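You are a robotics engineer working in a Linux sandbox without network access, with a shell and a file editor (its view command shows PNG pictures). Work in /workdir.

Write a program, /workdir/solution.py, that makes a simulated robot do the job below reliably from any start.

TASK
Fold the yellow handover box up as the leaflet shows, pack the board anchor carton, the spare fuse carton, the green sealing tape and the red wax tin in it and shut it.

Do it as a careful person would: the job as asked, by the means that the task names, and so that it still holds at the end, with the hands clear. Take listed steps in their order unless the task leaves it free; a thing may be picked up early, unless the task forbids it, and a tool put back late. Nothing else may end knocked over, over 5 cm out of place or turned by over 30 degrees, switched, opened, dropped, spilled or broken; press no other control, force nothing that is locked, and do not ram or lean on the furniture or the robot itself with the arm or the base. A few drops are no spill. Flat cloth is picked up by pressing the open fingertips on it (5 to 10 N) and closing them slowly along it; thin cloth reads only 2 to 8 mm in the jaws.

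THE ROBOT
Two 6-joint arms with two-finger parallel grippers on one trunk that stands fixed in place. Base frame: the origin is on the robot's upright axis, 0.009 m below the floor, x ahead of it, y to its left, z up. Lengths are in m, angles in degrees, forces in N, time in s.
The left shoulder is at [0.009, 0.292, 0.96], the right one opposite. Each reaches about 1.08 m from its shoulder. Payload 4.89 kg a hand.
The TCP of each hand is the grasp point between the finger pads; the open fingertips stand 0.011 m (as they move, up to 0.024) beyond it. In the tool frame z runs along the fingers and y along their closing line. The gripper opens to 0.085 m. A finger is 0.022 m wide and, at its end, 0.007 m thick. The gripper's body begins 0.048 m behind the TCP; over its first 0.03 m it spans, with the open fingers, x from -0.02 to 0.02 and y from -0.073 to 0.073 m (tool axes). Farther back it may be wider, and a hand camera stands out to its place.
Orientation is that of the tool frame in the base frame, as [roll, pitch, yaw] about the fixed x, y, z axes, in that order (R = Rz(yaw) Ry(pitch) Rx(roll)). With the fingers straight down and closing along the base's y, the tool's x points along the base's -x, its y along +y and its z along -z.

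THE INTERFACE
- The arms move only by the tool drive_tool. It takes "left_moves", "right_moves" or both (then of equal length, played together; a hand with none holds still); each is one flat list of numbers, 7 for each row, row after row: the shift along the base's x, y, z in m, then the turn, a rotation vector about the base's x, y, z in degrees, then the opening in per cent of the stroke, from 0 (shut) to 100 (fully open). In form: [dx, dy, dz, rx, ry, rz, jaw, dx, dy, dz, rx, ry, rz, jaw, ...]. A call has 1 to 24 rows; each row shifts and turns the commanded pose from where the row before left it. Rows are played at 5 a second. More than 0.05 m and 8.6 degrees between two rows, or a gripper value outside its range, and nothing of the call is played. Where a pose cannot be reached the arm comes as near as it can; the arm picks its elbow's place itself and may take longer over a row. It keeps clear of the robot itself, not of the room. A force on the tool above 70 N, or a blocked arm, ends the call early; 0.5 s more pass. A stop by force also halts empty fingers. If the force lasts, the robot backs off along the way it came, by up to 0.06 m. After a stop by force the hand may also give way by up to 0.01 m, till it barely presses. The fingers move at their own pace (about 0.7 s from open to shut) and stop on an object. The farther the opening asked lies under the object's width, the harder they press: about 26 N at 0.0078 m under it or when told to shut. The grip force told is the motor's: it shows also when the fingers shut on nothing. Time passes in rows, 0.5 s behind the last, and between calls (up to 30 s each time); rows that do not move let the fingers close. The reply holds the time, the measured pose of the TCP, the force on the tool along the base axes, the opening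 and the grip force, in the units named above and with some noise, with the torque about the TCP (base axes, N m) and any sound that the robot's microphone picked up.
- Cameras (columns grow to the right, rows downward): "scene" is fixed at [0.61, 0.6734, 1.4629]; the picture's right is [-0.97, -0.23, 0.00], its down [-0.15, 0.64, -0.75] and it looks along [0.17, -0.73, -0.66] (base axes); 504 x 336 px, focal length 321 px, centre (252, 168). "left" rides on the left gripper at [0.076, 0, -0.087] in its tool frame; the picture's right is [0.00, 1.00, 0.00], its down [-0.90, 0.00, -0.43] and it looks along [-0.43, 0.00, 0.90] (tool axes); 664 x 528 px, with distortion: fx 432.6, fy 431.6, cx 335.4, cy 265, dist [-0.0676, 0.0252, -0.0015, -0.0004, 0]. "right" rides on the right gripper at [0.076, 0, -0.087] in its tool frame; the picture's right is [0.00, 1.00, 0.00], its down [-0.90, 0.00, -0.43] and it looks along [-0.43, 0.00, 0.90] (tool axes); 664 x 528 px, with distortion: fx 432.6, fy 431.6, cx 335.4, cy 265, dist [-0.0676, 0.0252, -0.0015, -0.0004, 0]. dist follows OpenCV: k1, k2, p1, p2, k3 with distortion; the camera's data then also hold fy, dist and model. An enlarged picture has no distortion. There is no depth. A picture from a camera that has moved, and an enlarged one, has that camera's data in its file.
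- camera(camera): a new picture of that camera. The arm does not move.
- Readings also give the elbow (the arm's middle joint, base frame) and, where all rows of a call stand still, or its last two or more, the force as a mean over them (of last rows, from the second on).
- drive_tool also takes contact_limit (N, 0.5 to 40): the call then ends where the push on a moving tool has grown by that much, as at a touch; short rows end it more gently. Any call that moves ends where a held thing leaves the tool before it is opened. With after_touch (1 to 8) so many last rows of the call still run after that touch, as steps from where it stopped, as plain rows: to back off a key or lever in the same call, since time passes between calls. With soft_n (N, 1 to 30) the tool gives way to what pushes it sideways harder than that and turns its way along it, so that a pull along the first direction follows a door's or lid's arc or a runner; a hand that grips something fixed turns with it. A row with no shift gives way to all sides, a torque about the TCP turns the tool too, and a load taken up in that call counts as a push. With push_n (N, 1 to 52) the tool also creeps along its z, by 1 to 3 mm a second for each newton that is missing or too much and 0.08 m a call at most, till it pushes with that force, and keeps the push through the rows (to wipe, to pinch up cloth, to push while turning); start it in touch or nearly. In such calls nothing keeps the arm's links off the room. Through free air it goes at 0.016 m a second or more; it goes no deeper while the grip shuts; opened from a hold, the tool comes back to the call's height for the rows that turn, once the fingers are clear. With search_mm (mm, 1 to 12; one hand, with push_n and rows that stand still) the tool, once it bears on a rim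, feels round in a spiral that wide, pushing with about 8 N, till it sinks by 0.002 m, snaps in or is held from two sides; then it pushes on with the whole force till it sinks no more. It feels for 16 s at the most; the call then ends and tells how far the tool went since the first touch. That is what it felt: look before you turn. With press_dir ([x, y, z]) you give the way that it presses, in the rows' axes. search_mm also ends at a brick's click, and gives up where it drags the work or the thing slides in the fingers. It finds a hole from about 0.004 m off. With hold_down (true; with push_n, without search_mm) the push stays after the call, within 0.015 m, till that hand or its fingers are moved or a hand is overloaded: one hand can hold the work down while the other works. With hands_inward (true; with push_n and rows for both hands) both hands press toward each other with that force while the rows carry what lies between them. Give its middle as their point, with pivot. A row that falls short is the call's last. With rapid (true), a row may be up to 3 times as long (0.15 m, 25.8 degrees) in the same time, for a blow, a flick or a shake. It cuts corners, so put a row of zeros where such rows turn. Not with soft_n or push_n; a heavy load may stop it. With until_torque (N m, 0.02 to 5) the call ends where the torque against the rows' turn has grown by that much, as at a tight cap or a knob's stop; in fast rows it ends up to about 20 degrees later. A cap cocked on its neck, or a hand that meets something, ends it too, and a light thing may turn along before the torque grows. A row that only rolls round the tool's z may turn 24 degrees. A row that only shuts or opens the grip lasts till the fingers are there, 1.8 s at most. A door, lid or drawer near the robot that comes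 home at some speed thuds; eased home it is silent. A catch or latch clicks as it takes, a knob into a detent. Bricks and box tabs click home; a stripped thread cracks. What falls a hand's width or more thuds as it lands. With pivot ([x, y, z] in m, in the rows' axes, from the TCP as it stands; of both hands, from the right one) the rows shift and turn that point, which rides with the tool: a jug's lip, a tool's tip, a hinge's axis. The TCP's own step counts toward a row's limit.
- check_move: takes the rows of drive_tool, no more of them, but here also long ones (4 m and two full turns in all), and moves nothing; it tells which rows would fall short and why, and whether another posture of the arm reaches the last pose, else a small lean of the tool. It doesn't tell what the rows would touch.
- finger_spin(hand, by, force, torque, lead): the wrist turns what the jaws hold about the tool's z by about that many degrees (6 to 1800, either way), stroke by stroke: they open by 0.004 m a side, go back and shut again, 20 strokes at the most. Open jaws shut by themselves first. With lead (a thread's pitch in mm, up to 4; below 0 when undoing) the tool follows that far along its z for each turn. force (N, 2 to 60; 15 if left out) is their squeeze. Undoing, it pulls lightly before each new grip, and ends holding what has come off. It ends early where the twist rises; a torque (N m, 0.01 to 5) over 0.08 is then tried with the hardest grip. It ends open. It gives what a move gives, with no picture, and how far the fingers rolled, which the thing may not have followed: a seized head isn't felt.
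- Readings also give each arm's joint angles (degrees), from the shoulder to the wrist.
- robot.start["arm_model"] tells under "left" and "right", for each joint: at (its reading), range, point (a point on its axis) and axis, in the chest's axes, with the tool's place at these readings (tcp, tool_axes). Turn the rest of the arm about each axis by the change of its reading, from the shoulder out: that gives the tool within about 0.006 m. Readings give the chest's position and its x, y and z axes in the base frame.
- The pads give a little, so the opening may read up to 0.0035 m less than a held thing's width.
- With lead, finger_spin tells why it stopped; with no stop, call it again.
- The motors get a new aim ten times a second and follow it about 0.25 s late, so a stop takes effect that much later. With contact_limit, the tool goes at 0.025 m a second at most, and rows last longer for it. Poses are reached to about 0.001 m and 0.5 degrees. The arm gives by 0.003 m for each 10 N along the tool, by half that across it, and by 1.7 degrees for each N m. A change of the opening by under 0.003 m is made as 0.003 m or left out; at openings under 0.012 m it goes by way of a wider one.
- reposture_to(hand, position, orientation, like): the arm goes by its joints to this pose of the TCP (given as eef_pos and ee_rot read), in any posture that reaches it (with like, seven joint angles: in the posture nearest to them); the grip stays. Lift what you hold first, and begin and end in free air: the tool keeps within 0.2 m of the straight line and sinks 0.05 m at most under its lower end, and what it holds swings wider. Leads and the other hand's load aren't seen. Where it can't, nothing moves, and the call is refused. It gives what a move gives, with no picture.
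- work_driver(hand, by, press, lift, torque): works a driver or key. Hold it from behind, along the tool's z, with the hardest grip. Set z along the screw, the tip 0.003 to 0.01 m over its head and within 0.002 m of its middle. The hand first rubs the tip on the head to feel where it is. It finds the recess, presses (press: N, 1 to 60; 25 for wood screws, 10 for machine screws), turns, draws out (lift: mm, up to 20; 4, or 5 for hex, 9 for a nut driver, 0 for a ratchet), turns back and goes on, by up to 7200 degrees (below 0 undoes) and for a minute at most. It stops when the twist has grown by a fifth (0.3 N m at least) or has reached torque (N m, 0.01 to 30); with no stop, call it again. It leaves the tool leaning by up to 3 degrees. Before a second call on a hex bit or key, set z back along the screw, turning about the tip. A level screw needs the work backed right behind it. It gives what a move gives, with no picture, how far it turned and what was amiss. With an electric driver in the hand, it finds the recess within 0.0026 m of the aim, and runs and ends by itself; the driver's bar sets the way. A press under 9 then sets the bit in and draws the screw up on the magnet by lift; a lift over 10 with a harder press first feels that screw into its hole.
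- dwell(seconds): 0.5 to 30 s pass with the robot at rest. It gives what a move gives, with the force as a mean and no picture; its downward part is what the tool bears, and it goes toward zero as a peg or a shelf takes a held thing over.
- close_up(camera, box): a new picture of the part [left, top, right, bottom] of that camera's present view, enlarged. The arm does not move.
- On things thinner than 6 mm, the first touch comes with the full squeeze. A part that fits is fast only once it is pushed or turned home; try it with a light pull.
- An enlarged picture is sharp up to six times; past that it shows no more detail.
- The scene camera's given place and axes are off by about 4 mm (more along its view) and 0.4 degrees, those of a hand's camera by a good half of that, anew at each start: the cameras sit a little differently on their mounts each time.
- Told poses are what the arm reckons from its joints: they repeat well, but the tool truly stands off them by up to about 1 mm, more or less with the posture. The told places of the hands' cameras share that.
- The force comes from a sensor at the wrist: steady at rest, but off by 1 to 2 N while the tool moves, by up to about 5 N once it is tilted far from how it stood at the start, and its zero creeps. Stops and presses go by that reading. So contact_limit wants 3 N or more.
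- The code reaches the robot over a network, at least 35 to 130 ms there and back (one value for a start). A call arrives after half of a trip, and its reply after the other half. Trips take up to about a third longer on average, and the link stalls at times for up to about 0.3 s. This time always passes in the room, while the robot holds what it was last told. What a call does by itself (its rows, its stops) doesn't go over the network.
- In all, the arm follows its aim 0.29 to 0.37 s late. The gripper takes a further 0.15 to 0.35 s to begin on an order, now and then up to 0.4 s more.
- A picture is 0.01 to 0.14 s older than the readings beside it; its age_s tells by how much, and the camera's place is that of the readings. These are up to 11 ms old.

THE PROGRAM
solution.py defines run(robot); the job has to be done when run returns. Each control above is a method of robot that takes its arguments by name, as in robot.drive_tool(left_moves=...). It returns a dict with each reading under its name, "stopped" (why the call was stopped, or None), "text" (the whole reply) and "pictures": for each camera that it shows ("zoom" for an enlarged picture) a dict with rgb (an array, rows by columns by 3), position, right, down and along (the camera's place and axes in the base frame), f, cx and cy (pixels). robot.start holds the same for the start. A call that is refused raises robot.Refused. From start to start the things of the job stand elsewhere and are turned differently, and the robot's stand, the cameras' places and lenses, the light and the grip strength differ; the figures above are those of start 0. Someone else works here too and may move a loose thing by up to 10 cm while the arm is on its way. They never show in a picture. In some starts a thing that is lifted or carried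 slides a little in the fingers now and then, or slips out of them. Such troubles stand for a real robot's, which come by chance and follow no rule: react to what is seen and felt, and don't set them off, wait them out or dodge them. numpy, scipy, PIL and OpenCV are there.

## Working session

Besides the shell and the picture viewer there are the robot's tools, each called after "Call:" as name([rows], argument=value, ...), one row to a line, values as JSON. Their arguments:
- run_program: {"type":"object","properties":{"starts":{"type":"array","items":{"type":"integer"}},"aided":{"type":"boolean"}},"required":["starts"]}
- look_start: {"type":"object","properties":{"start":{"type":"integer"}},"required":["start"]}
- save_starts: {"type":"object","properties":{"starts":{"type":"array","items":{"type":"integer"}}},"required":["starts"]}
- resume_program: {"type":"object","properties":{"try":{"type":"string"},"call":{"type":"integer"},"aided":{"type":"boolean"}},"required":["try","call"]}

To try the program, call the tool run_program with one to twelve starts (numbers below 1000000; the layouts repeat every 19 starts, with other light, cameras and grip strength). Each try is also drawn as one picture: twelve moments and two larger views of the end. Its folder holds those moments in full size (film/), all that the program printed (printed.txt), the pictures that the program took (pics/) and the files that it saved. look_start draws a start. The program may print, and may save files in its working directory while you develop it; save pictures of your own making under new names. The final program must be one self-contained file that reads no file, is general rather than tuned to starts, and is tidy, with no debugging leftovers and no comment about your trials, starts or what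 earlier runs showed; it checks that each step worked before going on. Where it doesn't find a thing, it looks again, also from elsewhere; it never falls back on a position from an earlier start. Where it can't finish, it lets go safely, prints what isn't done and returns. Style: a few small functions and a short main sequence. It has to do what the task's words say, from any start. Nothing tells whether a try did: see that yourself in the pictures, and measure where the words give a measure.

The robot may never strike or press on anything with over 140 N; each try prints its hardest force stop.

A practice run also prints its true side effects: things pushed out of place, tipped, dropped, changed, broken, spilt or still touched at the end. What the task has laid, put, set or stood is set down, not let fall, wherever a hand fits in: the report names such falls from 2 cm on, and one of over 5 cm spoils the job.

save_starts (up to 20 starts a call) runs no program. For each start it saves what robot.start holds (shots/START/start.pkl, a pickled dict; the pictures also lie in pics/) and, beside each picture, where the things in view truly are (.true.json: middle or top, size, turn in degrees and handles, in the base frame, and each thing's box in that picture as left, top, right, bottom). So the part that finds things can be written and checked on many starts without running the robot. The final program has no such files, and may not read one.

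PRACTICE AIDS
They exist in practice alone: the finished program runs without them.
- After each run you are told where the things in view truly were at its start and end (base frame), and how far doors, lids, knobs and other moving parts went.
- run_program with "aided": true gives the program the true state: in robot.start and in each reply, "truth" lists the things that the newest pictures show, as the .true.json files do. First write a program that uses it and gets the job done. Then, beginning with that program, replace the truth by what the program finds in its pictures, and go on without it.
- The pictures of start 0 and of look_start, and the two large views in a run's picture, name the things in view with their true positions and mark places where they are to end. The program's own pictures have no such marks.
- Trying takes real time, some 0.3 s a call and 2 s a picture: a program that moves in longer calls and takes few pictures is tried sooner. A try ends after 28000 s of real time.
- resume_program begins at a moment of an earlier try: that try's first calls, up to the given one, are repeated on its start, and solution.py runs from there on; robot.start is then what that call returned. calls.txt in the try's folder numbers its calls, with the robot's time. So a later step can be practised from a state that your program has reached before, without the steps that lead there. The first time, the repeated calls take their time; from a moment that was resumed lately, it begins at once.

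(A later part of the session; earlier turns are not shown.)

```bash
cd /workdir && ls && cat parts && wc -l dev/*.py && cat dev/see.py
```

```text
__pycache__
dev
ed.py
geo.py
lg
mk.py
mk.sh
mont.py
old
parts
pics
runs
sec
shots
solution.py
start0
tmp
core see plan items hold fold front lid pack shut
  187 dev/core.py
  104 dev/dbg.py
  156 dev/fold.py
   98 dev/front.py
   70 dev/hold.py
   67 dev/items.py
   87 dev/lid.py
   35 dev/main.py
  136 dev/pack.py
  119 dev/plan.py
  173 dev/see.py
   77 dev/shut.py
   13 dev/y1.py
    1 dev/y2.py
   27 dev/y3.py
   13 dev/y4.py
 1363 total
# ---------------------------------------------------------------- seeing

def prism(outline, height):
    """Points along the lower and the upper rim of a flat solid."""
    corners = np.array(outline, float)
    edges = zip(corners, np.roll(corners, -1, axis=0))
    rim = np.vstack([np.linspace(a, b, int(np.linalg.norm(b - a) / 7) + 1, endpoint=False) for a, b in edges])
    return np.vstack([np.insert(rim, 2, z, axis=1) for z in (0, height)])


def band(start, end, half, end_half=None):
    return [(-half, start), (half, start), (end_half or half, end), (-(end_half or half), end)]


def blank_panels():
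    """For each panel of the flat blank: the panel it hangs on, the way to its hinge, and its rims."""
    panels = {"floor": (None, X, band(-96.5, 96.5, 91.5)),
              "front": ("floor", -96.5 * Y, band(-96.5, -149.6, 92.5)),
              "wall top": ("front", -149.6 * Y, band(-149.6, -156.3, 88)),
              "inner wall": ("wall top", -156.3 * Y, band(-156.3, -207, 88, 85)),
              "back": ("floor", 96.5 * Y, band(96.5, 149.7, 92)),
              "lid": ("back", 149.7 * Y, band(149.7, 332.7, 87)),
              "flap": ("lid", 332.7 * Y, band(332.7, 376, 82, 70))}
    side = np.array([(91.5, -93.2), (143.5, -93.2), (143.5, 93.2), (91.5, 93.2)])
    ear = np.array([(94, 93.2), (141.5, 93.2), (141.5, 134), (131.5, 152.5), (94, 152.5)])
    wing = np.array([(87, 157), (95, 158), (103, 164), (113, 175), (123, 190), (130, 207), (130, 307), (87, 325)])
    for s, where in SIDES.items():
        panels[f"{where} side"] = ("floor", s * HALF_X * X, side * (s, 1))
        panels[f"{where} wing"] = ("lid", s * WING_X * X, wing * (s, 1))
        for e, end in ENDS.items():
            panels[f"{where} {end} ear"] = (f"{where} side", e * EAR_Y * Y, ear * (s, e))
    return {name: (parent, hinge, prism(outline, CARD)) for name, (parent, hinge, outline) in panels.items()}


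PANELS = blank_panels()


def box_shape(figures):
    """The rims of all panels in the robot's frame, for the box's place and the angles of its creases."""
    frames, solids = {None: frame(figures)}, []
    for name, (parent, hinge, rims) in PANELS.items():
        origin, axes = frames[parent]
        if figures.get(name):
            bent = axes @ turn((hinge[1], -hinge[0], 0), figures[name])
            origin, axes = origin + (axes - bent) @ (hinge + CARD / 2 * Z), bent
        frames[name] = origin, axes
        solids.append(origin + rims @ axes.T)
    return solids


def grid(way, cell):
    steps = np.arange(-way, way + cell / 2, cell)
    return np.stack(np.meshgrid(steps, steps, 0), axis=-1)[:, :, 0]


def sample(image, pixels, outside=0.0):
    return map_coordinates(image, [pixels[..., 1], pixels[..., 0]], output=float, order=1, cval=outside)


def cleaned(mask, specks, holes):
    for change, size in ((cv2.MORPH_OPEN, specks), (cv2.MORPH_CLOSE, holes)):
        mask = cv2.morphologyEx(np.uint8(mask), change, cv2.getStructuringElement(cv2.MORPH_ELLIPSE, (size, size)))
    return mask


class View:
    """One picture, with the way from each pixel to the edge of the thing sought, at first the yellow card."""

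    def __init__(self, camera, picture):
        self.camera, self.picture = camera, picture
        self.rgb = cv2.GaussianBlur(np.asarray(picture["rgb"], np.float32), (3, 3), 0.6)
        red, green, blue = self.rgb.transpose(2, 0, 1)
        self.yellow = (np.minimum(red, green) - blue) / (np.maximum(red, green) + 8)
        row, column = np.indices(red.shape) / np.reshape(red.shape, (2, 1, 1))
        self.fingers = np.uint8((camera in HANDS) & (row > 0.57) & (abs(column - 0.5) > 0.18))
        arms = (self.yellow < 0.05) | (self.yellow < 0.35) & (self.rgb.max(axis=2) < 60)
        self.seek(cleaned(self.yellow > 0.35, 3, 9), cleaned(arms, 7, 5))

    def seek(self, mask, hidden=0):
        self.mask, self.hidden = mask, cv2.dilate(self.fingers | hidden, np.ones((7, 7), np.uint8))
        way = cv2.distanceTransform(1 - mask, cv2.DIST_L2, 5) - cv2.distanceTransform(mask, cv2.DIST_L2, 5)
        self.way_to_edge = cv2.GaussianBlur(way + mask - 0.5, (5, 5), 1.0)

    def eye(self, figures):
        """The camera's place and axes, with the error of its mount taken out."""
        axes = np.column_stack([unit(self.picture[k]) for k in ("right", "down", "along")])
        error = [figures.get((self.camera, i), 0.0) for i in range(6)]
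        place = 1000 * np.asarray(self.picture["position"]) + axes @ error[:3]
        return place, axes @ Rotation.from_rotvec(error[3:], degrees=True).as_matrix()

    def pixels(self, figures, points):
        place, axes = self.eye(figures)
        seen = (points - place) @ axes
        u, v = (seen[..., i] / np.maximum(seen[..., 2], 1) for i in (0, 1))
        k1, k2, p1, p2, k3 = self.picture.get("dist", np.zeros(5))
        r = np.minimum(u * u + v * v, 1.5)
        scale = 1 + k1 * r + k2 * r ** 2 + k3 * r ** 3 + 2 * p1 * v + 2 * p2 * u
        column = self.picture["cx"] + self.picture["f"] * (u * scale + p2 * r)
        row = self.picture["cy"] + self.picture.get("fy", self.picture["f"]) * (v * scale + p1 * r)
        return np.stack([column, row], axis=-1) - 0.5

    def misses(self, figures, solids):
        return sample(self.way_to_edge, self.pixels(figures, np.vstack(solids)))

    def on_outline(self, figures, solids):
        """Which rim points make up the solids' outline, as far as this picture shows it."""
        rims = [self.pixels(figures, solid) for solid in solids]
        covered = np.zeros_like(self.mask)
        for rim in rims:
            cv2.fillConvexPoly(covered, cv2.convexHull(np.clip(rim, -3000, 3000).round().astype(np.int32)), 1)
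        inside = cv2.erode(cv2.dilate(covered, np.ones((5, 5), np.uint8)), np.ones((7, 7), np.uint8))
        return sample(inside | self.hidden, np.vstack(rims), outside=1) < 0.7


def take_view(rig, camera):
    rig.wait(0.5)
    return View(camera, rig.robot.camera(camera=camera)["pictures"][camera])


def fit(figures, shape, views, spreads):
    """Adjusts the figures named in spreads to lay the shape's outline on the edges seen; gives the share that fits."""
    def misses(change):
        figures.update(zip(spreads, start + change * spread))
        solids = shape(figures)
        return np.concatenate([view.misses(figures, solids) for view in views])

    start, spread = np.array([(figures.get(name, 0.0), spreads[name]) for name in spreads]).T
    change = np.zeros(len(spreads))
    for gate in (30, 20, 12, 7, 4, 3):
        outline = np.concatenate([view.on_outline(figures, shape(figures)) for view in views])
        near = outline & (abs(misses(change)) < gate)
        change = least_squares(lambda c: np.append(misses(c)[near] / gate, c / 3), change, loss="soft_l1", f_scale=0.3,
                               max_nfev=12).x
        close = abs(misses(change)) < 2.5
    return (outline & close).sum() / max(outline.sum(), 1)


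def search(figures, views, way, angle):
    """Moves the box's place, by up to that way and angle, to where its panels cover the most yellow."""
    shifts = grid(way, 10).reshape(-1, 3)
    found = []
    for yaw in figures["yaw"] + np.arange(-angle, angle + 1, 5):
        solids = box_shape({**figures, "yaw": yaw})
        points = np.vstack([0.9 * solid + 0.1 * solid.mean(axis=0) for solid in solids])[::5] + shifts[:, None]
        cover = sum(sample(np.maximum(view.mask, 0.6 * view.hidden), view.pixels(figures, points), 0.6) for view in views)
        score = cover.mean(axis=1)
        found.append((score.max(), yaw, *shifts[score.argmax()]))
    _, yaw, dx, dy, _ = max(found)
    figures.update(x=figures["x"] + dx, y=figures["y"] + dy, yaw=yaw)


def outlines_in(mask):
    return cv2.findContours(mask, cv2.RETR_EXTERNAL, cv2.CHAIN_APPROX_SIMPLE)[0]


def patches(view, figures, middle, way, cell):
    """The outlines of what is sought in a view, laid on the level plane through middle; the largest first."""
    flat = cleaned(sample(view.mask, view.pixels(figures, middle + grid(way, cell))) > 0.5, 1, 5)
    cv2.drawContours(flat, outlines_in(flat), -1, 1, cv2.FILLED)
    outlines = [np.float32(outline[:, 0] * cell - way + middle[:2]) for outline in outlines_in(cleaned(flat, 5, 17))]
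    return sorted(outlines, key=cv2.contourArea, reverse=True)


def spot_blank(figures, view):
    """Finds the flat blank in one picture, knowing nothing of its place."""
    outlines = patches(view, figures, frame(figures)[0], 900, 2.5)
    if not outlines:
        return False
    x, y = cv2.minAreaRect(outlines[0])[0]
    figures.update(x=x, y=y - 85)
    search(figures, [view], 150, 55)
    return fit(figures, box_shape, [view], {"x": 20, "y": 20, "z": 10, "yaw": 5}) > 0.7
```

```bash
cd /workdir && cat dev/core.py dev/plan.py dev/items.py
```

```text
"""Folds the handover box as its leaflet shows, packs the four spares and shuts the lid.

Lengths are in millimetres and angles in degrees. The work frame rides on the box: it starts on the
table under the middle of the box's floor, with x away from the robot, y toward the lid and z up.
"""
import re
from contextlib import suppress
from typing import NamedTuple

import cv2
import numpy as np
from scipy.ndimage import map_coordinates
from scipy.optimize import least_squares
from scipy.spatial.transform import Rotation

X, Y, Z = np.eye(3)
HANDS = ("left", "right")
OTHER = {"left": "right", "right": "left"}
SHOULDER = {"left": np.array([60.0, 420, 960]), "right": np.array([60.0, -420, 960])}
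FIRST_GUESS = {"x": 750.0, "y": 0.0, "z": 745.0, "yaw": 0.0}

CARD = 2.8
HALF_X, HALF_Y, EAR_Y, WING_X = 91.5, 96.5, 93.2, 87.0
WALL, WALL_TOP, LID, FLAP = 53.2, 6.7, 183.0, 43.3
FRONT_X = -18.0
FRONT_HINGE = np.array([FRONT_X, -HALF_Y, CARD / 2])
BACK_HINGE = np.array([0, HALF_Y, CARD / 2])
SIDES = {1: "far", -1: "near"}
ENDS = {1: "back", -1: "front"}


class Failed(Exception):
    pass


# ---------------------------------------------------------------- moving

def unit(v):
    return np.asarray(v, float) / np.linalg.norm(v)


def sin(deg):
    return np.sin(np.radians(deg))


def cos(deg):
    return np.cos(np.radians(deg))


def turn(axis, deg):
    return Rotation.from_rotvec(unit(axis) * deg, degrees=True).as_matrix()


def pointing(camera_side, lean_to=X, lean=0.0, aside=0.0):
    """Tool axes: fingers down, the wrist leaning by aside toward the camera's side, then by lean toward lean_to."""
    x = unit(camera_side)
    return turn(np.cross(Z, lean_to), lean) @ turn(np.cross(Z, x), aside) @ np.column_stack([x, np.cross(-Z, x), -Z])


def finger_length(gap):
    return np.interp(gap, [0, 8, 21, 32, 43, 54, 64, 75, 85], [24.3, 24.6, 24.3, 23.6, 22.4, 20.6, 18.3, 15.1, 11.3])


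def pose(point, axes, gap=0.0, finger=None):
    """Way point that puts the fingertips' middle, or the pad edge of the finger on that side, at point."""
    tcp = np.asarray(point, float) - finger_length(gap) * axes[:, 2]
    if finger is not None:
        tcp = tcp - np.sign(axes[:, 1] @ finger) * axes[:, 1] * gap / 2
    return tcp, axes, gap


def frame(figures):
    return np.array([figures["x"], figures["y"], figures["z"]]), turn(Z, figures["yaw"])


class Rig:
    """The two hands, driven in the work frame, and what is known of the box, the table and the cameras' mounts."""

    def __init__(self, robot):
        self.robot = robot
        self.known = dict(FIRST_GUESS)
        self.table_edge, self.leaflet, self.items = None, None, {}
        self.reading = robot.dwell(seconds=0.5)
        self.aim = {hand: self.measured(hand) for hand in HANDS}
        self.heard = ""

    def local(self, point):
        origin, axes = frame(self.known)
        return (point - origin) @ axes

    def world(self, point):
        origin, axes = frame(self.known)
        return origin + point @ axes.T

    def measured(self, hand):
        axes = Rotation.from_euler("xyz", self.reading[hand + "_ee_rot"], degrees=True).as_matrix()
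        return np.array(self.reading[hand + "_eef_pos"]) * 1000, axes, min(85, self.gap(hand))

    def gap(self, hand):
        return self.reading[hand + "_opening"] * 1000

    def force(self, hand):
        return self.reading[hand + "_contact_force"] @ frame(self.known)[1]

    def standing(self, hand, by=(0, 0, 0)):
        """The way point where the hand really is, shifted."""
        tcp, axes, gap = self.measured(hand)
        return self.local(tcp) + by, frame(self.known)[1].T @ axes, gap

    def shifted(self, hand, by=(0, 0, 0), gap=None):
        """The way point that the hand was last sent to, shifted."""
        tcp, axes, old_gap = self.aim[hand]
        return self.local(tcp) + by, frame(self.known)[1].T @ axes, old_gap if gap is None else gap

    def tip(self, hand, finger=None):
        tcp, axes, gap = self.standing(hand)
        return tcp - pose((0, 0, 0), axes, gap, finger)[0]

    def aim_here(self, hand):
        self.aim[hand] = (*self.measured(hand)[:2], self.aim[hand][2])

    def note(self, reading):
        self.reading = reading
        self.heard += " ".join(re.findall(r"heard: (.*)", reading["text"]))

    def wait(self, seconds):
        self.note(self.robot.dwell(seconds=seconds))

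    def resting_force(self, hand, seconds=0.5):
        self.wait(seconds)
        return self.force(hand)

    def steps(self, hand, goals, step):
        """Cuts the way from the hand's last aim through the goals into steps that one row can make."""
        steps = [self.aim[hand]]
        for p1, r1, g1 in goals:
            p0, r0, g0 = steps[-1]
            spin = Rotation.from_matrix(r1 @ r0.T)
            n = int(max(np.linalg.norm(p1 - p0) / step, np.degrees(spin.magnitude()) / 8)) + 1
            steps += [(p0 + (p1 - p0) * i / n, Rotation.from_rotvec(spin.as_rotvec() * i / n).as_matrix() @ r0,
                       g0 + (g1 - g0) * i / n) for i in range(1, n + 1)]
        return steps

    def play(self, hand, steps, options):
        rows = [[*(p1 - p0) / 1000, *Rotation.from_matrix(r1 @ r0.T).as_rotvec(degrees=True), np.clip(gap / 0.85, 0, 100)]
                for (p0, r0, _), (p1, r1, gap) in zip(steps, steps[1:])]
        self.note(self.robot.drive_tool(**{hand + "_moves": np.ravel(rows).tolist()}, **options))
        self.aim[hand] = steps[-1]
        short = re.findall(r"short by ([\d.]+) m and ([\d.]+) deg", self.reading["text"])
        for each in HANDS if self.reading["stopped"] else [hand] if short else []:
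            self.aim_here(each)
        if any(float(way) > 0.015 or float(angle) > 10 for way, angle in short):
            raise Failed(f"the {hand} hand does not reach")

    def move(self, hand, *path, step=30, **options):
        """Drives through the way points; False if a touch that was asked for ended the move early."""
        goals = [(self.world(tcp), frame(self.known)[1] @ axes, gap) for tcp, axes, gap in path]
        while goals:
            steps = self.steps(hand, goals, step)
            self.play(hand, steps[:25], options)
            goals = steps[25:]
            if self.reading["stopped"]:
                if "contact_limit" in options:
                    return False
                gave_way = re.search(r"row (\d+).*left the tool", self.reading["text"])
                if not gave_way:
                    raise Failed(f"the {hand} hand was stopped")
                goals = steps[int(gave_way[1]):]
        return True

    def travel(self, hand, goal):
        """From free air to the goal, first up and last down, the camera passing on the robot's side."""
        self.wait(0.5)
        self.aim_here(hand)
        start = self.shifted(hand)
        height = min(max(start[0][2], goal[0][2]), 125)
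        path = [(np.append(tcp[:2], max(tcp[2], height)), axes, gap) for tcp, axes, gap in (start, goal)]
        headings = [np.degrees(np.arctan2(-axes[1, 0], -axes[0, 0])) for _, axes, _ in path]
        if abs(headings[1] - headings[0]) > 120:
            path.insert(1, ((path[0][0] + path[1][0]) / 2, pointing(turn(Z, np.mean(headings)) @ -X), goal[2]))
        self.move(hand, *path, goal)

    def set_gap(self, hand, gap):
        """Moves only the fingers; a hand that opens first gives up any strain."""
        tcp, axes, _ = self.standing(hand) if gap > self.aim[hand][2] else self.shifted(hand)
        self.move(hand, (tcp, axes, self.aim[hand][2]), *[(tcp, axes, gap)] * 3)

# ---------------------------------------------------------------- finding the box and making room

def spare_reach(rig, hand, way_point):
    """How much farther the arm could stretch at this way point."""
    tcp, axes, _ = way_point
    wrist = rig.world(tcp - 242 * axes[:, 2]) - SHOULDER[hand]
    fingers = frame(rig.known)[1] @ axes[:, 2]
    way = np.maximum(np.linalg.norm(wrist[..., :2], axis=-1), 150)
    tilt = np.arctan2(wrist[..., :2] @ fingers[:2] / way, -fingers[2])
    return 812 - np.hypot(np.sqrt(way ** 2 - 134 ** 2) - 100 * np.cos(tilt), wrist[..., 2] - 100 * np.sin(tilt))


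def toward_shoulder(rig, hand, point):
    return unit((rig.local(SHOULDER[hand]) - point) * (1, 1, 0))


def hover(rig, hand, tcp, axes):
    """Takes the open hand to a place in the air, or as near to it as the arm gets without folding up or stretching out."""
    tcp = np.array(tcp, float)
    tcp += max(340 - rig.world(tcp - 242 * axes[:, 2])[0], 0) * frame(rig.known)[1][0]
    while spare_reach(rig, hand, (tcp, axes, 85)) < 20:
        tcp += 5 * toward_shoulder(rig, hand, tcp)
    rig.travel(hand, (tcp, axes, 85))


def stand_by(rig, hand, back=0):
    """Takes the hand out of the other's way, to where its camera sees the box."""
    if hand == "right":
        hover(rig, hand, (-70 - back, -210 - back, 240 + back), pointing(-X, -Y, 15))
    elif rig.known.get("back", 0) > 15:
        hover(rig, hand, (-225, 200 + back, 310 + back), pointing(-X, -X, 25))
    else:
        hover(rig, hand, (-70 - back, 260 + back, 240 + back), pointing(-X, Y, 15))


def fit_box(rig, views, *creases):
    """Follows the box's place and the named creases; False if the pictures show something else."""
    spreads = {"x": 10, "y": 10, "yaw": 3, **dict.fromkeys(creases, 5)}
    guesses = [{}] + [{name: rig.known[name] + change} for change in (-12, 12, -26, 26) for name in creases]
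    best, best_share = None, 0.75
    for way, guess in [(0, guess) for guess in guesses] + [(140, {})]:
        figures = {**rig.known, **guess}
        search(figures, views, way, way / 4)
        share = fit(figures, box_shape, views, spreads)
        if share > best_share:
            best, best_share = figures, share
        if share > 0.88:
            break
    rig.known = best or rig.known
    return best is not None


def looks_right(rig, *creases):
    for back in (0, 60):
        for hand in HANDS:
            stand_by(rig, hand, back)
        if fit_box(rig, [take_view(rig, hand) for hand in HANDS], *creases):
            return True
    return False


def look(rig, *creases):
    if not looks_right(rig, *creases):
        raise Failed("the box does not look as it should")


def view_blank(rig):
    """Looks at the blank from all round, which gives its place and also how the hands' cameras sit."""
    views = []
    stand_by(rig, "left")
    for hand, stations in (("right", ((-60, -140, -Y), (-60, 0, Y))), ("left", ((0, 60, -Y), (60, 60, -X), (-60, 200, Y)))):
        for x, y, camera_side in stations:
            hover(rig, hand, (x, y, 260), pointing(camera_side))
            views.append(take_view(rig, hand))
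        stand_by(rig, hand)
        views.append(take_view(rig, hand))
    spreads = {"x": 15, "y": 15, "yaw": 3, **{(hand, i): 4 if i < 3 else 0.3 for hand in HANDS for i in range(6)}}
    if fit(rig.known, box_shape, views, {"z": 15, **spreads}) > 0.85 and feel_table(rig):
        fit(rig.known, box_shape, views, spreads)
        return views


def feel_table(rig):
    touched = touch_card(rig, "left", (-30, 40), pointing(-X)) is not None
    if touched:
        rig.known["z"] += rig.tip("left")[2] - CARD
    let_go(rig, "left")
    stand_by(rig, "left")
    return touched


def table_border(rig, views, side):
    """Points on the straight line where the bare table ends on that side of the blank, and the way off it."""
    spots = rig.world(grid(600, 4))
    seen = np.array([1 - sample(view.fingers, view.pixels(rig.known, spots), 1) for view in views])
    wood = np.array([sample(np.minimum(view.yellow, 0.2), view.pixels(rig.known, spots)) for view in views])
    wood = np.where(seen.any(axis=0), (wood * seen).sum(axis=0) / (seen.sum(axis=0) + 1e-9), np.nan)
    angle, way, along = np.meshgrid(np.arange(-45, 46), np.arange(100, 420, 4), np.arange(-400, 400, 10), indexing="ij")
    out = side * np.stack([cos(angle), sin(angle), 0 * angle], axis=-1)
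    lines = out * way[..., None] + np.cross(Z, out) * along[..., None]
    inner, outer = (sample(wood, (lines + step * out + 600) / 4, np.nan) for step in (-6, 6))
    contrast = np.nan_to_num(inner - outer)
    best = np.unravel_index(contrast.sum(axis=2).argmax(), contrast.shape[:2])
    marked = np.convolve(contrast[best], np.ones(5), "same")
    return rig.world(lines[best][marked >= 0.4 * marked.max()]), frame(rig.known)[1] @ -out[best][0]


def survey(rig):
    """find the box and the spares"""
    for camera in ("scene", "scene", "left", "right", "scene"):
        views = spot_blank(rig.known, take_view(rig, camera)) and view_blank(rig)
        if views:
            rig.table_edge, rig.leaflet = table_border(rig, views, -1), table_border(rig, views, 1)[0]
            return find_items(rig, ITEMS)
        rig.known = dict(FIRST_GUESS)
        for hand in HANDS:
            stand_by(rig, hand, 70)
    raise Failed("the flat box is not to be seen")

# ---------------------------------------------------------------- finding the spares

class Item(NamedTuple):
    name: str
    length: float
    width: float
    hue: float | None
    colour_height: float
    berth: tuple


ITEMS = (Item("red wax tin", 52, 52, 352, 17, (-42, 43)),
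         Item("spare fuse carton", 68, 42, None, 10, (32, 43)),
         Item("board anchor carton", 75, 46, 225, 10, (-30, -27)),
         Item("green sealing tape", 50, 50, 130, 10, (43, -25)))
BOARD = 12


def colour_mask(view, item):
    def tinted(tint):
        return (abs((hue - tint + 180) % 360 - 180) < (18 if tint > 300 else 35)) & (value * (saturation - 0.2) > 10)

    hue, saturation, value = cv2.cvtColor(view.rgb, cv2.COLOR_RGB2HSV).transpose(2, 0, 1)
    if item.hue is None:
        others = cleaned(sum(tinted(each.hue) for each in ITEMS if each.hue), 5, 1)
        mask = (value < 0.6 * np.median(value)) & (value * (saturation - 0.15) < 9) & (cv2.dilate(others, np.ones((9, 9))) == 0)
    else:
        mask = tinted(item.hue)
    return np.uint8(mask & (view.fingers == 0))


def spot_item(rig, view, item):
    """Notes the foot and the long axis of the item, if the view shows it whole."""
    view.seek(colour_mask(view, item))
    foot = rig.items[item.name][0][2] if item.name in rig.items else rig.known["z"] + BOARD
    found = []
    for outline in patches(view, rig.known, np.append(view.eye(rig.known)[0][:2], foot + item.colour_height), 450, 1.5):
        (x, y), sizes, angle = cv2.minAreaRect(outline)
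        misfit = abs(max(sizes) - item.length - 3) + abs(min(sizes) - item.width - 3)
        if misfit < 22 and off_table_edge(rig, np.array([x, y, 0])) > 0:
            found.append((misfit, x, y, angle + 90 * (sizes[1] > sizes[0])))
    if found:
        _, x, y, angle = min(found)
        rig.items[item.name] = np.array([x, y, foot]), turn(Z, angle) @ X
    return bool(found)


def off_table_edge(rig, point):
    edge, inward = rig.table_edge
    return (point - edge[0]) @ inward


def find_items(rig, items):
    """Looks where the items were last seen, then along the table and into the box, till all are found."""
    inward = rig.table_edge[1]
    start = rig.world(0 * Z) - off_table_edge(rig, rig.world(0 * Z)) * inward
    spots = [rig.items[item.name][0] for item in items if item.name in rig.items]
    spots += [start + deep * inward + aside * np.cross(inward, Z) for aside in (420, 250, 600) for deep in (240, 130, 350)]
    for spot in [*spots, rig.world(0 * Z)]:
        side = toward_shoulder(rig, "right", rig.local(spot))
        hover(rig, "right", rig.local(spot) * (1, 1, 0) + 50 * side + 240 * Z, pointing(side, side, 10))
        view = take_view(rig, "right")
        items = [item for item in items if not spot_item(rig, view, item)]
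        if not items:
            return
    raise Failed(f"the {items[0].name} is not to be seen")
```

```bash
cd /workdir && cat dev/hold.py dev/fold.py dev/front.py
```

```text
# ---------------------------------------------------------------- holding and sliding the box

def touch_card(rig, hand, point, axes, gap=0):
    """Sets the fingertips on the flat card at point; gives the force of the free hand, or None if they land elsewhere."""
    spot = np.array([*point, CARD])
    rig.travel(hand, pose(spot + 70 * Z, axes, gap))
    if rig.move(hand, pose(spot + 14 * Z, axes, gap), step=5, contact_limit=6):
        free = rig.force(hand)
        if not rig.move(hand, pose(spot - 8 * Z, axes, gap), step=2, contact_limit=4):
            return free


def bear_down(rig, hand, free, force):
    for share in (0.4, 0.8, 1, 1):
        excess = rig.force(hand) - free - share * force * Z
        rig.move(hand, rig.shifted(hand, excess * (0.3, 0.3, 0.5)), step=4)
    rig.move(hand, *[rig.shifted(hand)] * 3, push_n=force, press_dir=[0, 0, -1], hold_down=True)


def let_go(rig, hand):
    tcp, axes, _ = rig.standing(hand, 3 * Z)
    rig.move(hand, (tcp, axes, rig.aim[hand][2]), step=8)
    rig.move(hand, rig.shifted(hand, 30 * Z - 80 * axes[:, 2]))


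def hold_down(rig, hand, point, axes, force=42):
    """Pins the card to the table at point, and has the other hand see that the box lies as thought."""
    for attempt in range(3):
        free = touch_card(rig, hand, point, axes)
        if free is not None:
            bear_down(rig, hand, free, force)
            if fit_box(rig, [take_view(rig, OTHER[hand])]) and np.linalg.norm(rig.tip(hand)[:2] - point) < 8:
                return
        let_go(rig, hand)
        look(rig)
    raise Failed("the box could not be held down")


def best_shift(rig, tasks, supported, footprint):
    """The shortest slide after which each task is in some hand's reach and the box lies on the table, clear of all else."""
    shifts = grid(260, 5).reshape(-1, 3)
    margins = [np.max([spare_reach(rig, hand, (tcp + shifts, axes, gap)) for hand in hands], axis=0)
               for hands, (tcp, axes, gap) in tasks]
    margins += [off_table_edge(rig, rig.world(shifts + (*point, 0))) for point in supported]
    things = [(point, 20) for point in rig.leaflet] + [(foot, 68) for foot, _ in rig.items.values()]
    for point, radius in things:
        for start, end, half in footprint:
            outside = abs(rig.local(point) - shifts - (start + end) / 2 * Y)[:, :2] - (half, (end - start) / 2)
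            margins.append(np.linalg.norm(outside.clip(0), axis=1) + outside.max(axis=1).clip(None, 0) - radius)
    worst = np.min(margins, axis=0)
    if worst[len(shifts) // 2] > min(worst.max() - 4, 10):
        return 0 * Z
    return shifts[np.argmax(np.minimum(worst, 25) - 0.05 * np.linalg.norm(shifts, axis=1))]


def slide_box(rig, *needs):
    """Draws the box over the table under a fingertip, till it lies as best_shift wants it."""
    for attempt in range(4):
        look(rig)
        shift = best_shift(rig, *needs)
        if np.linalg.norm(shift) < 8:
            return
        stand_by(rig, "right", max(-shift[1], 0))
        if touch_card(rig, "left", (0, 20), pointing(-X, -X, 12)) is not None:
            rig.move("left", rig.shifted("left", -7 * Z), step=3)
            rig.move("left", rig.shifted("left", shift), step=12)
            rig.known["x"], rig.known["y"], _ = rig.world(rig.tip("left") - 20 * Y)
        let_go(rig, "left")
    look(rig)

# ---------------------------------------------------------------- folding; the sides and the ears

def swing(hinge, out, radius, angle, behind=0.0):
    """The point of a panel that is folded up by angle about its hinge; behind is the way off its outer side."""
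    return hinge + radius * (cos(angle) * out + sin(angle) * Z) + behind * (sin(angle) * out - cos(angle) * Z)


def expect(rig, low, high, *creases):
    for name in creases:
        if not low < rig.known[name] < high:
            raise Failed(f"the {name} stands at {rig.known[name]:.0f} degrees")


def pry_up(rig, hand, axes, hinge, out, width, to):
    """Lifts a flat panel by pressing one pad against its edge and going along that edge's arc; False if it slips off."""
    def at(radius, up, angle=0):
        return pose(swing(hinge, out, radius, angle) + (up - CARD / 2) * Z, axes, 85, out)

    def pressure(angle):
        return (rig.force(hand) - free) @ swing(0, out, 1, angle)

    at_table_edge = -10 < off_table_edge(rig, rig.world(hinge + width * out)) < 20
    skim = 11 * abs(axes[2, 0]) + (0.5 if at_table_edge else -2.5)
    rig.travel(hand, at(width + 11, 70))
    rig.move(hand, at(width + 11, 8))
    free = rig.resting_force(hand)
    rig.move(hand, at(width + 11, skim), step=3)
    for radius in width - np.arange(0, 13, 3):
        rig.move(hand, at(radius, skim), step=3)
        if pressure(0) > 6.5:
            break
    radius, level = (rig.tip(hand, out) - hinge) @ out - 5.5, rig.tip(hand, out)[2]
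    rig.move(hand, at(radius, level - 2))
    angles = 0, 6, *np.linspace(19, to, 5)
    for start, end in zip(angles, angles[1:]):
        rig.move(hand, *[at(radius, level, angle) for angle in np.linspace(start, end, 4)[1:]], step=width / 40)
        radius = max(radius - np.clip((12 * cos(end) ** 2 - pressure(end)) / 3, -2, 2), width - 18)
    loaded = rig.resting_force(hand, 2)
    rig.move(hand, at(width + 12, 0, to), step=4)
    return np.linalg.norm(loaded - rig.resting_force(hand)) > 1.7


def bend_over(rig, hand, axes, hinge, out, width, to):
    """Pushes a half raised panel over to that angle and lets it spring back slowly; False if it was not felt."""
    def at(angle):
        if angle < 95:
            point = swing(hinge, out, width, angle, CARD / 2) + 12 * axes[:, 2]
        else:
            point = swing(hinge, out, width - 12, angle, CARD / 2)
        return pose(point, axes, 85, out)

    outside = hinge + (width + 8) * out
    rig.move(hand, pose(outside + width * Z, axes, 85, out), pose(outside + 4 * Z, axes, 85, out))
    free = rig.resting_force(hand)
    rig.move(hand, *[at(a) for a in np.linspace(20, to, 20)], step=12)
    felt = np.linalg.norm(rig.resting_force(hand, 4) - free) > 1.7
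    rig.move(hand, *[at(a) for a in np.linspace(to, 45, 12)], pose(outside + 75 * Z, axes, 85, out))
    return felt


def fold_panel(rig, camera_side, hinge, out, width, to):
    """After each slip the hand leans farther over, so that it can work nearer to the hand that holds."""
    hinge = np.array([*hinge, CARD / 2])
    for aside in (0, 0, 4, 8, 12, 12, 8, 4, 0, 8, 12, 12):
        if (pry_up(rig, "left", pointing(camera_side, out, 7, aside), hinge - 2 * aside * camera_side, out, width, 52)
                and bend_over(rig, "left", pointing(camera_side, out, 6), hinge, out, width, to)):
            return
    raise Failed("a panel could not be folded")


def fold_ear(rig, hand, side, end):
    """Grips an ear and turns it round its hinge, with the side wall leaning out so that the ear clears the floor."""
    def at(angle, gap=0, lean=7, away=(0, 0, 0)):
        along = cos(angle) * end * Y - sin(angle) * side * X
        point = turn(side * Y, lean) @ (40 * along + 26 * Z) + (side * HALF_X, end * EAR_Y, CARD / 2)
        return *pose(point + away, pointing(side * along, side * X, lean))[:2], gap

    beside = 24 * side * X
    for attempt in range(2):
        rig.travel(hand, at(0, 85, 0, beside - 10 * Z))
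        rig.move(hand, at(0, 30, 4, beside / 3), at(0, 8), at(0), at(0), at(0), step=5)
        if holds_card(rig, hand):
            rig.move(hand, *[at(a) for a in np.linspace(0, 140, 20)])
            rig.wait(4)
            rig.move(hand, *[at(a) for a in np.linspace(140, 82, 9)], at(82, lean=1))
        held = holds_card(rig, hand)
        rig.set_gap(hand, 25)
        rig.move(hand, rig.shifted(hand, 60 * Z))
        if held:
            rig.known.update({f"{SIDES[side]} {ENDS[end]} ear": 81, f"{SIDES[side]} side": 89})
            return
    raise Failed("an ear could not be held")


def take_end(rig, hand, hinge, out, length, lifts, aside):
    """Lifts the free end of a flat run of panels till it stays off the table, slips a finger under it and grips it."""
    def scoop(angle, beyond=0, gap=85, axes=pointing(-X, out, 30)):
        return pose(swing(bend, out, radius + beyond, angle) - swing(0, out, 22, 60), axes, gap, out)

    bend, radius = hinge + 38 * out, length - 38
    low, gripping = np.degrees(np.arcsin(22 / radius)), pointing(-X, out, 30, aside)
    for attempt in range(6):
        lifted = [pry_up(rig, hand, pointing(-X, out, 6), bend, out, radius, lift) for lift in lifts]
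        if lifted[-1] or attempt:
            rig.move(hand, *[scoop(a, 25) for a in np.linspace(lifts[-1], low, 4)])
            rig.move(hand, *[scoop(a) for a in np.linspace(low, 60, 8)], step=12)
            rig.move(hand, *[scoop(60, 0, gap, gripping) for gap in (60, 30, 0, 0, 0, 0, 0)], step=4)
            if holds_card(rig, hand):
                return
            rig.set_gap(hand, 40)
    raise Failed("the end of the card could not be gripped")


def holds_card(rig, hand):
    return 1 < rig.gap(hand) < 9


def place_blank(rig):
    """bring the blank within reach"""
    def upright(x, y):
        return pose((x, y, 60), pointing(-X))

    tasks = [(["left"], upright(133, 45)), (["left"], upright(128, 133)), (HANDS, upright(128, -133)),
             (["right"], upright(FRONT_X, -125)), (["right"], grip_inner_wall(82, 40, 0))]
    slide_box(rig, tasks, [(-70, -75), (-70, 75), (-20, -185)], [(-152, 310, 143), (-215, 376, 85)])


def raise_sides(rig):
    """raise the sides"""
    hold_down(rig, "right", (0, -50), pointing(-X, -Y, 40))
    for side, where in SIDES.items():
        fold_panel(rig, Y, (side * HALF_X, 45), side * X, 52, 176)
        rig.known.update({f"{where} side": 93, f"{where} back ear": -43, f"{where} front ear": -43})
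    stand_by(rig, "left")
    if not fit_box(rig, [take_view(rig, "left")], *[name for name in PANELS if rig.known.get(name)]):
        raise Failed("the sides do not stand")
    expect(rig, 70, 115, "far side", "near side")


def turn_ears_in(rig):
    """turn the ears in"""
    for side in SIDES:
        fold_ear(rig, "left", side, 1)
    let_go(rig, "right")
    look(rig)
    hand = max(HANDS, key=lambda each: spare_reach(rig, each, pose((128, -133, 60), pointing(-X))))
    if hand == "left":
        hold_down(rig, "right", (-20, -185), pointing(-X, -Y, 30), 25)
    else:
        hold_down(rig, "left", (0, 50), pointing(-X, Y, 40))
    for side in SIDES:
        fold_ear(rig, hand, side, -1)
    stand_by(rig, hand)
    let_go(rig, OTHER[hand])
    look(rig)

# ---------------------------------------------------------------- the front wall

ASIDE = 28


def inner_wall(wall, top, inner, reach, behind=0.0):
    """A point of the inner wall, for the angles of the front wall's three creases."""
    fold = swing(swing(FRONT_HINGE, -Y, WALL, wall), -Y, WALL_TOP, wall + top)
    return swing(fold, -Y, reach, wall + top + inner, behind)


def grip_inner_wall(wall, top, inner, gap=0):
    return pose(inner_wall(wall, top, inner, 23), pointing(-X, Y, wall + top + inner - 90, ASIDE), gap)


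def straddle(inside, outside, aside=ASIDE):
    """Way point with one fingertip on each of two points, astride a corner of the box."""
    span = inside - outside
    out = -np.sign(span[1]) * Y
    lean = np.degrees(np.arctan2(span[2], abs(span[1])))
    return pose(outside, pointing(-X, out, lean, aside), np.linalg.norm(span), out)


def raise_front(rig):
    """raise the front wall"""
    hold_down(rig, "left", (0, 10), pointing(-X, Y, 40))
    take_end(rig, "right", FRONT_HINGE, -Y, 109.5, (57, 70), ASIDE)
    rig.move("right", grip_inner_wall(30, 28, 0), grip_inner_wall(60, 18, 0), grip_inner_wall(92, 12, 0), step=8)


def crease_inner_wall(rig):
    """Bends the inner wall over while the front wall is laid back, so that it does not catch the ears."""
    for angles in (((70, 28, 0), (45, 58, 0), (20, 100, 0)), ((40, 75, 0), (60, 55, 0), (82, 40, 0))):
        rig.move("right", *[grip_inner_wall(*each) for each in angles], step=8)
        rig.wait(3)
        if not holds_card(rig, "right"):
            raise Failed("the inner wall slipped out")
    rig.move("right", grip_inner_wall(60, 45, 0), grip_inner_wall(38, 50, 0), step=8)
    rig.set_gap("right", 30)
    rig.move("right", rig.shifted("right", 50 * Z))


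def pinch_front(rig, gap):
    """Takes a new, deep grip on the double wall."""
    def at(width, z):
        return pose((FRONT_X, -HALF_Y - CARD / 2, z), pointing(-X, aside=ASIDE), width, -Y)

    wide = rig.gap("right") + 4
    rig.set_gap("right", wide)
    rig.move("right", at(wide, 15), *[(*at(max(gap, WALL_TOP + CARD), 17)[:2], gap)] * 6, step=4)


def roll_front(rig):
    """roll the front wall over the ears"""
    def outside(z):
        return np.array([FRONT_X, -HALF_Y - CARD / 2, z])

    crease_inner_wall(rig)
    rig.heard = ""
    span = inner_wall(90, 4, 66, 38, 3) - outside(41)
    tips = [inner_wall(wall, 2, inner, 38, 3) for wall, inner in ((37, 48), (52, 56), (70, 62), (90, 68))]
    rig.move("right", *[straddle(tip, tip - span) for tip in (tips[0] + (0, -35, 60), tips[0] + (0, -25, 0))])
    rig.move("right", *[straddle(tip, tip - span) for tip in tips], step=6)
    for top, inner, z in ((20, 70, 41), (30, 80, 38), (40, 90, 33), (50, 100, 25)):
        rig.move("right", *[straddle(inner_wall(90, top, inner, 38, 1.4), outside(z))] * 2, step=4)
        if rig.force("right")[2] > 35:
            raise Failed("the inner wall jams")
    pinch_front(rig, 14)


def lock_front(rig):
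    """lock the tabs of the front wall"""
    def thumb(z):
        return pose((62, -92 - (z - 56) / 5, z), pointing(Y, Y, 12))

    pinch_front(rig, 16)
    let_go(rig, "left")
    rig.travel("left", thumb(72))
    free = rig.force("left")
    for gap, force in ((0, 40), (16, 30), (0, 46), (0, 46), (18, 40), (0, 52), (0, 52)):
        if "click" in rig.heard:
            break
        pinch_front(rig, gap)
        rig.move("right", rig.shifted("right", -5 * Z), step=3)
        for z in range(54, 25, -4):
            rig.move("left", thumb(z), step=3)
            if (rig.force("left") - free)[2] > force:
                break
        rig.wait(3)
        rig.set_gap("right", rig.gap("right") + 5)
        rig.move("left", thumb(72), step=5)
    stand_by(rig, "left")
    rig.set_gap("right", 40)
    rig.move("right", rig.shifted("right", 70 * Z))
    if "click" not in rig.heard:
        raise Failed("the tabs did not click")
    rig.known.update({"front": 90, "wall top": 88, "inner wall": 92, "far front ear": 90, "near front ear": 90})
```

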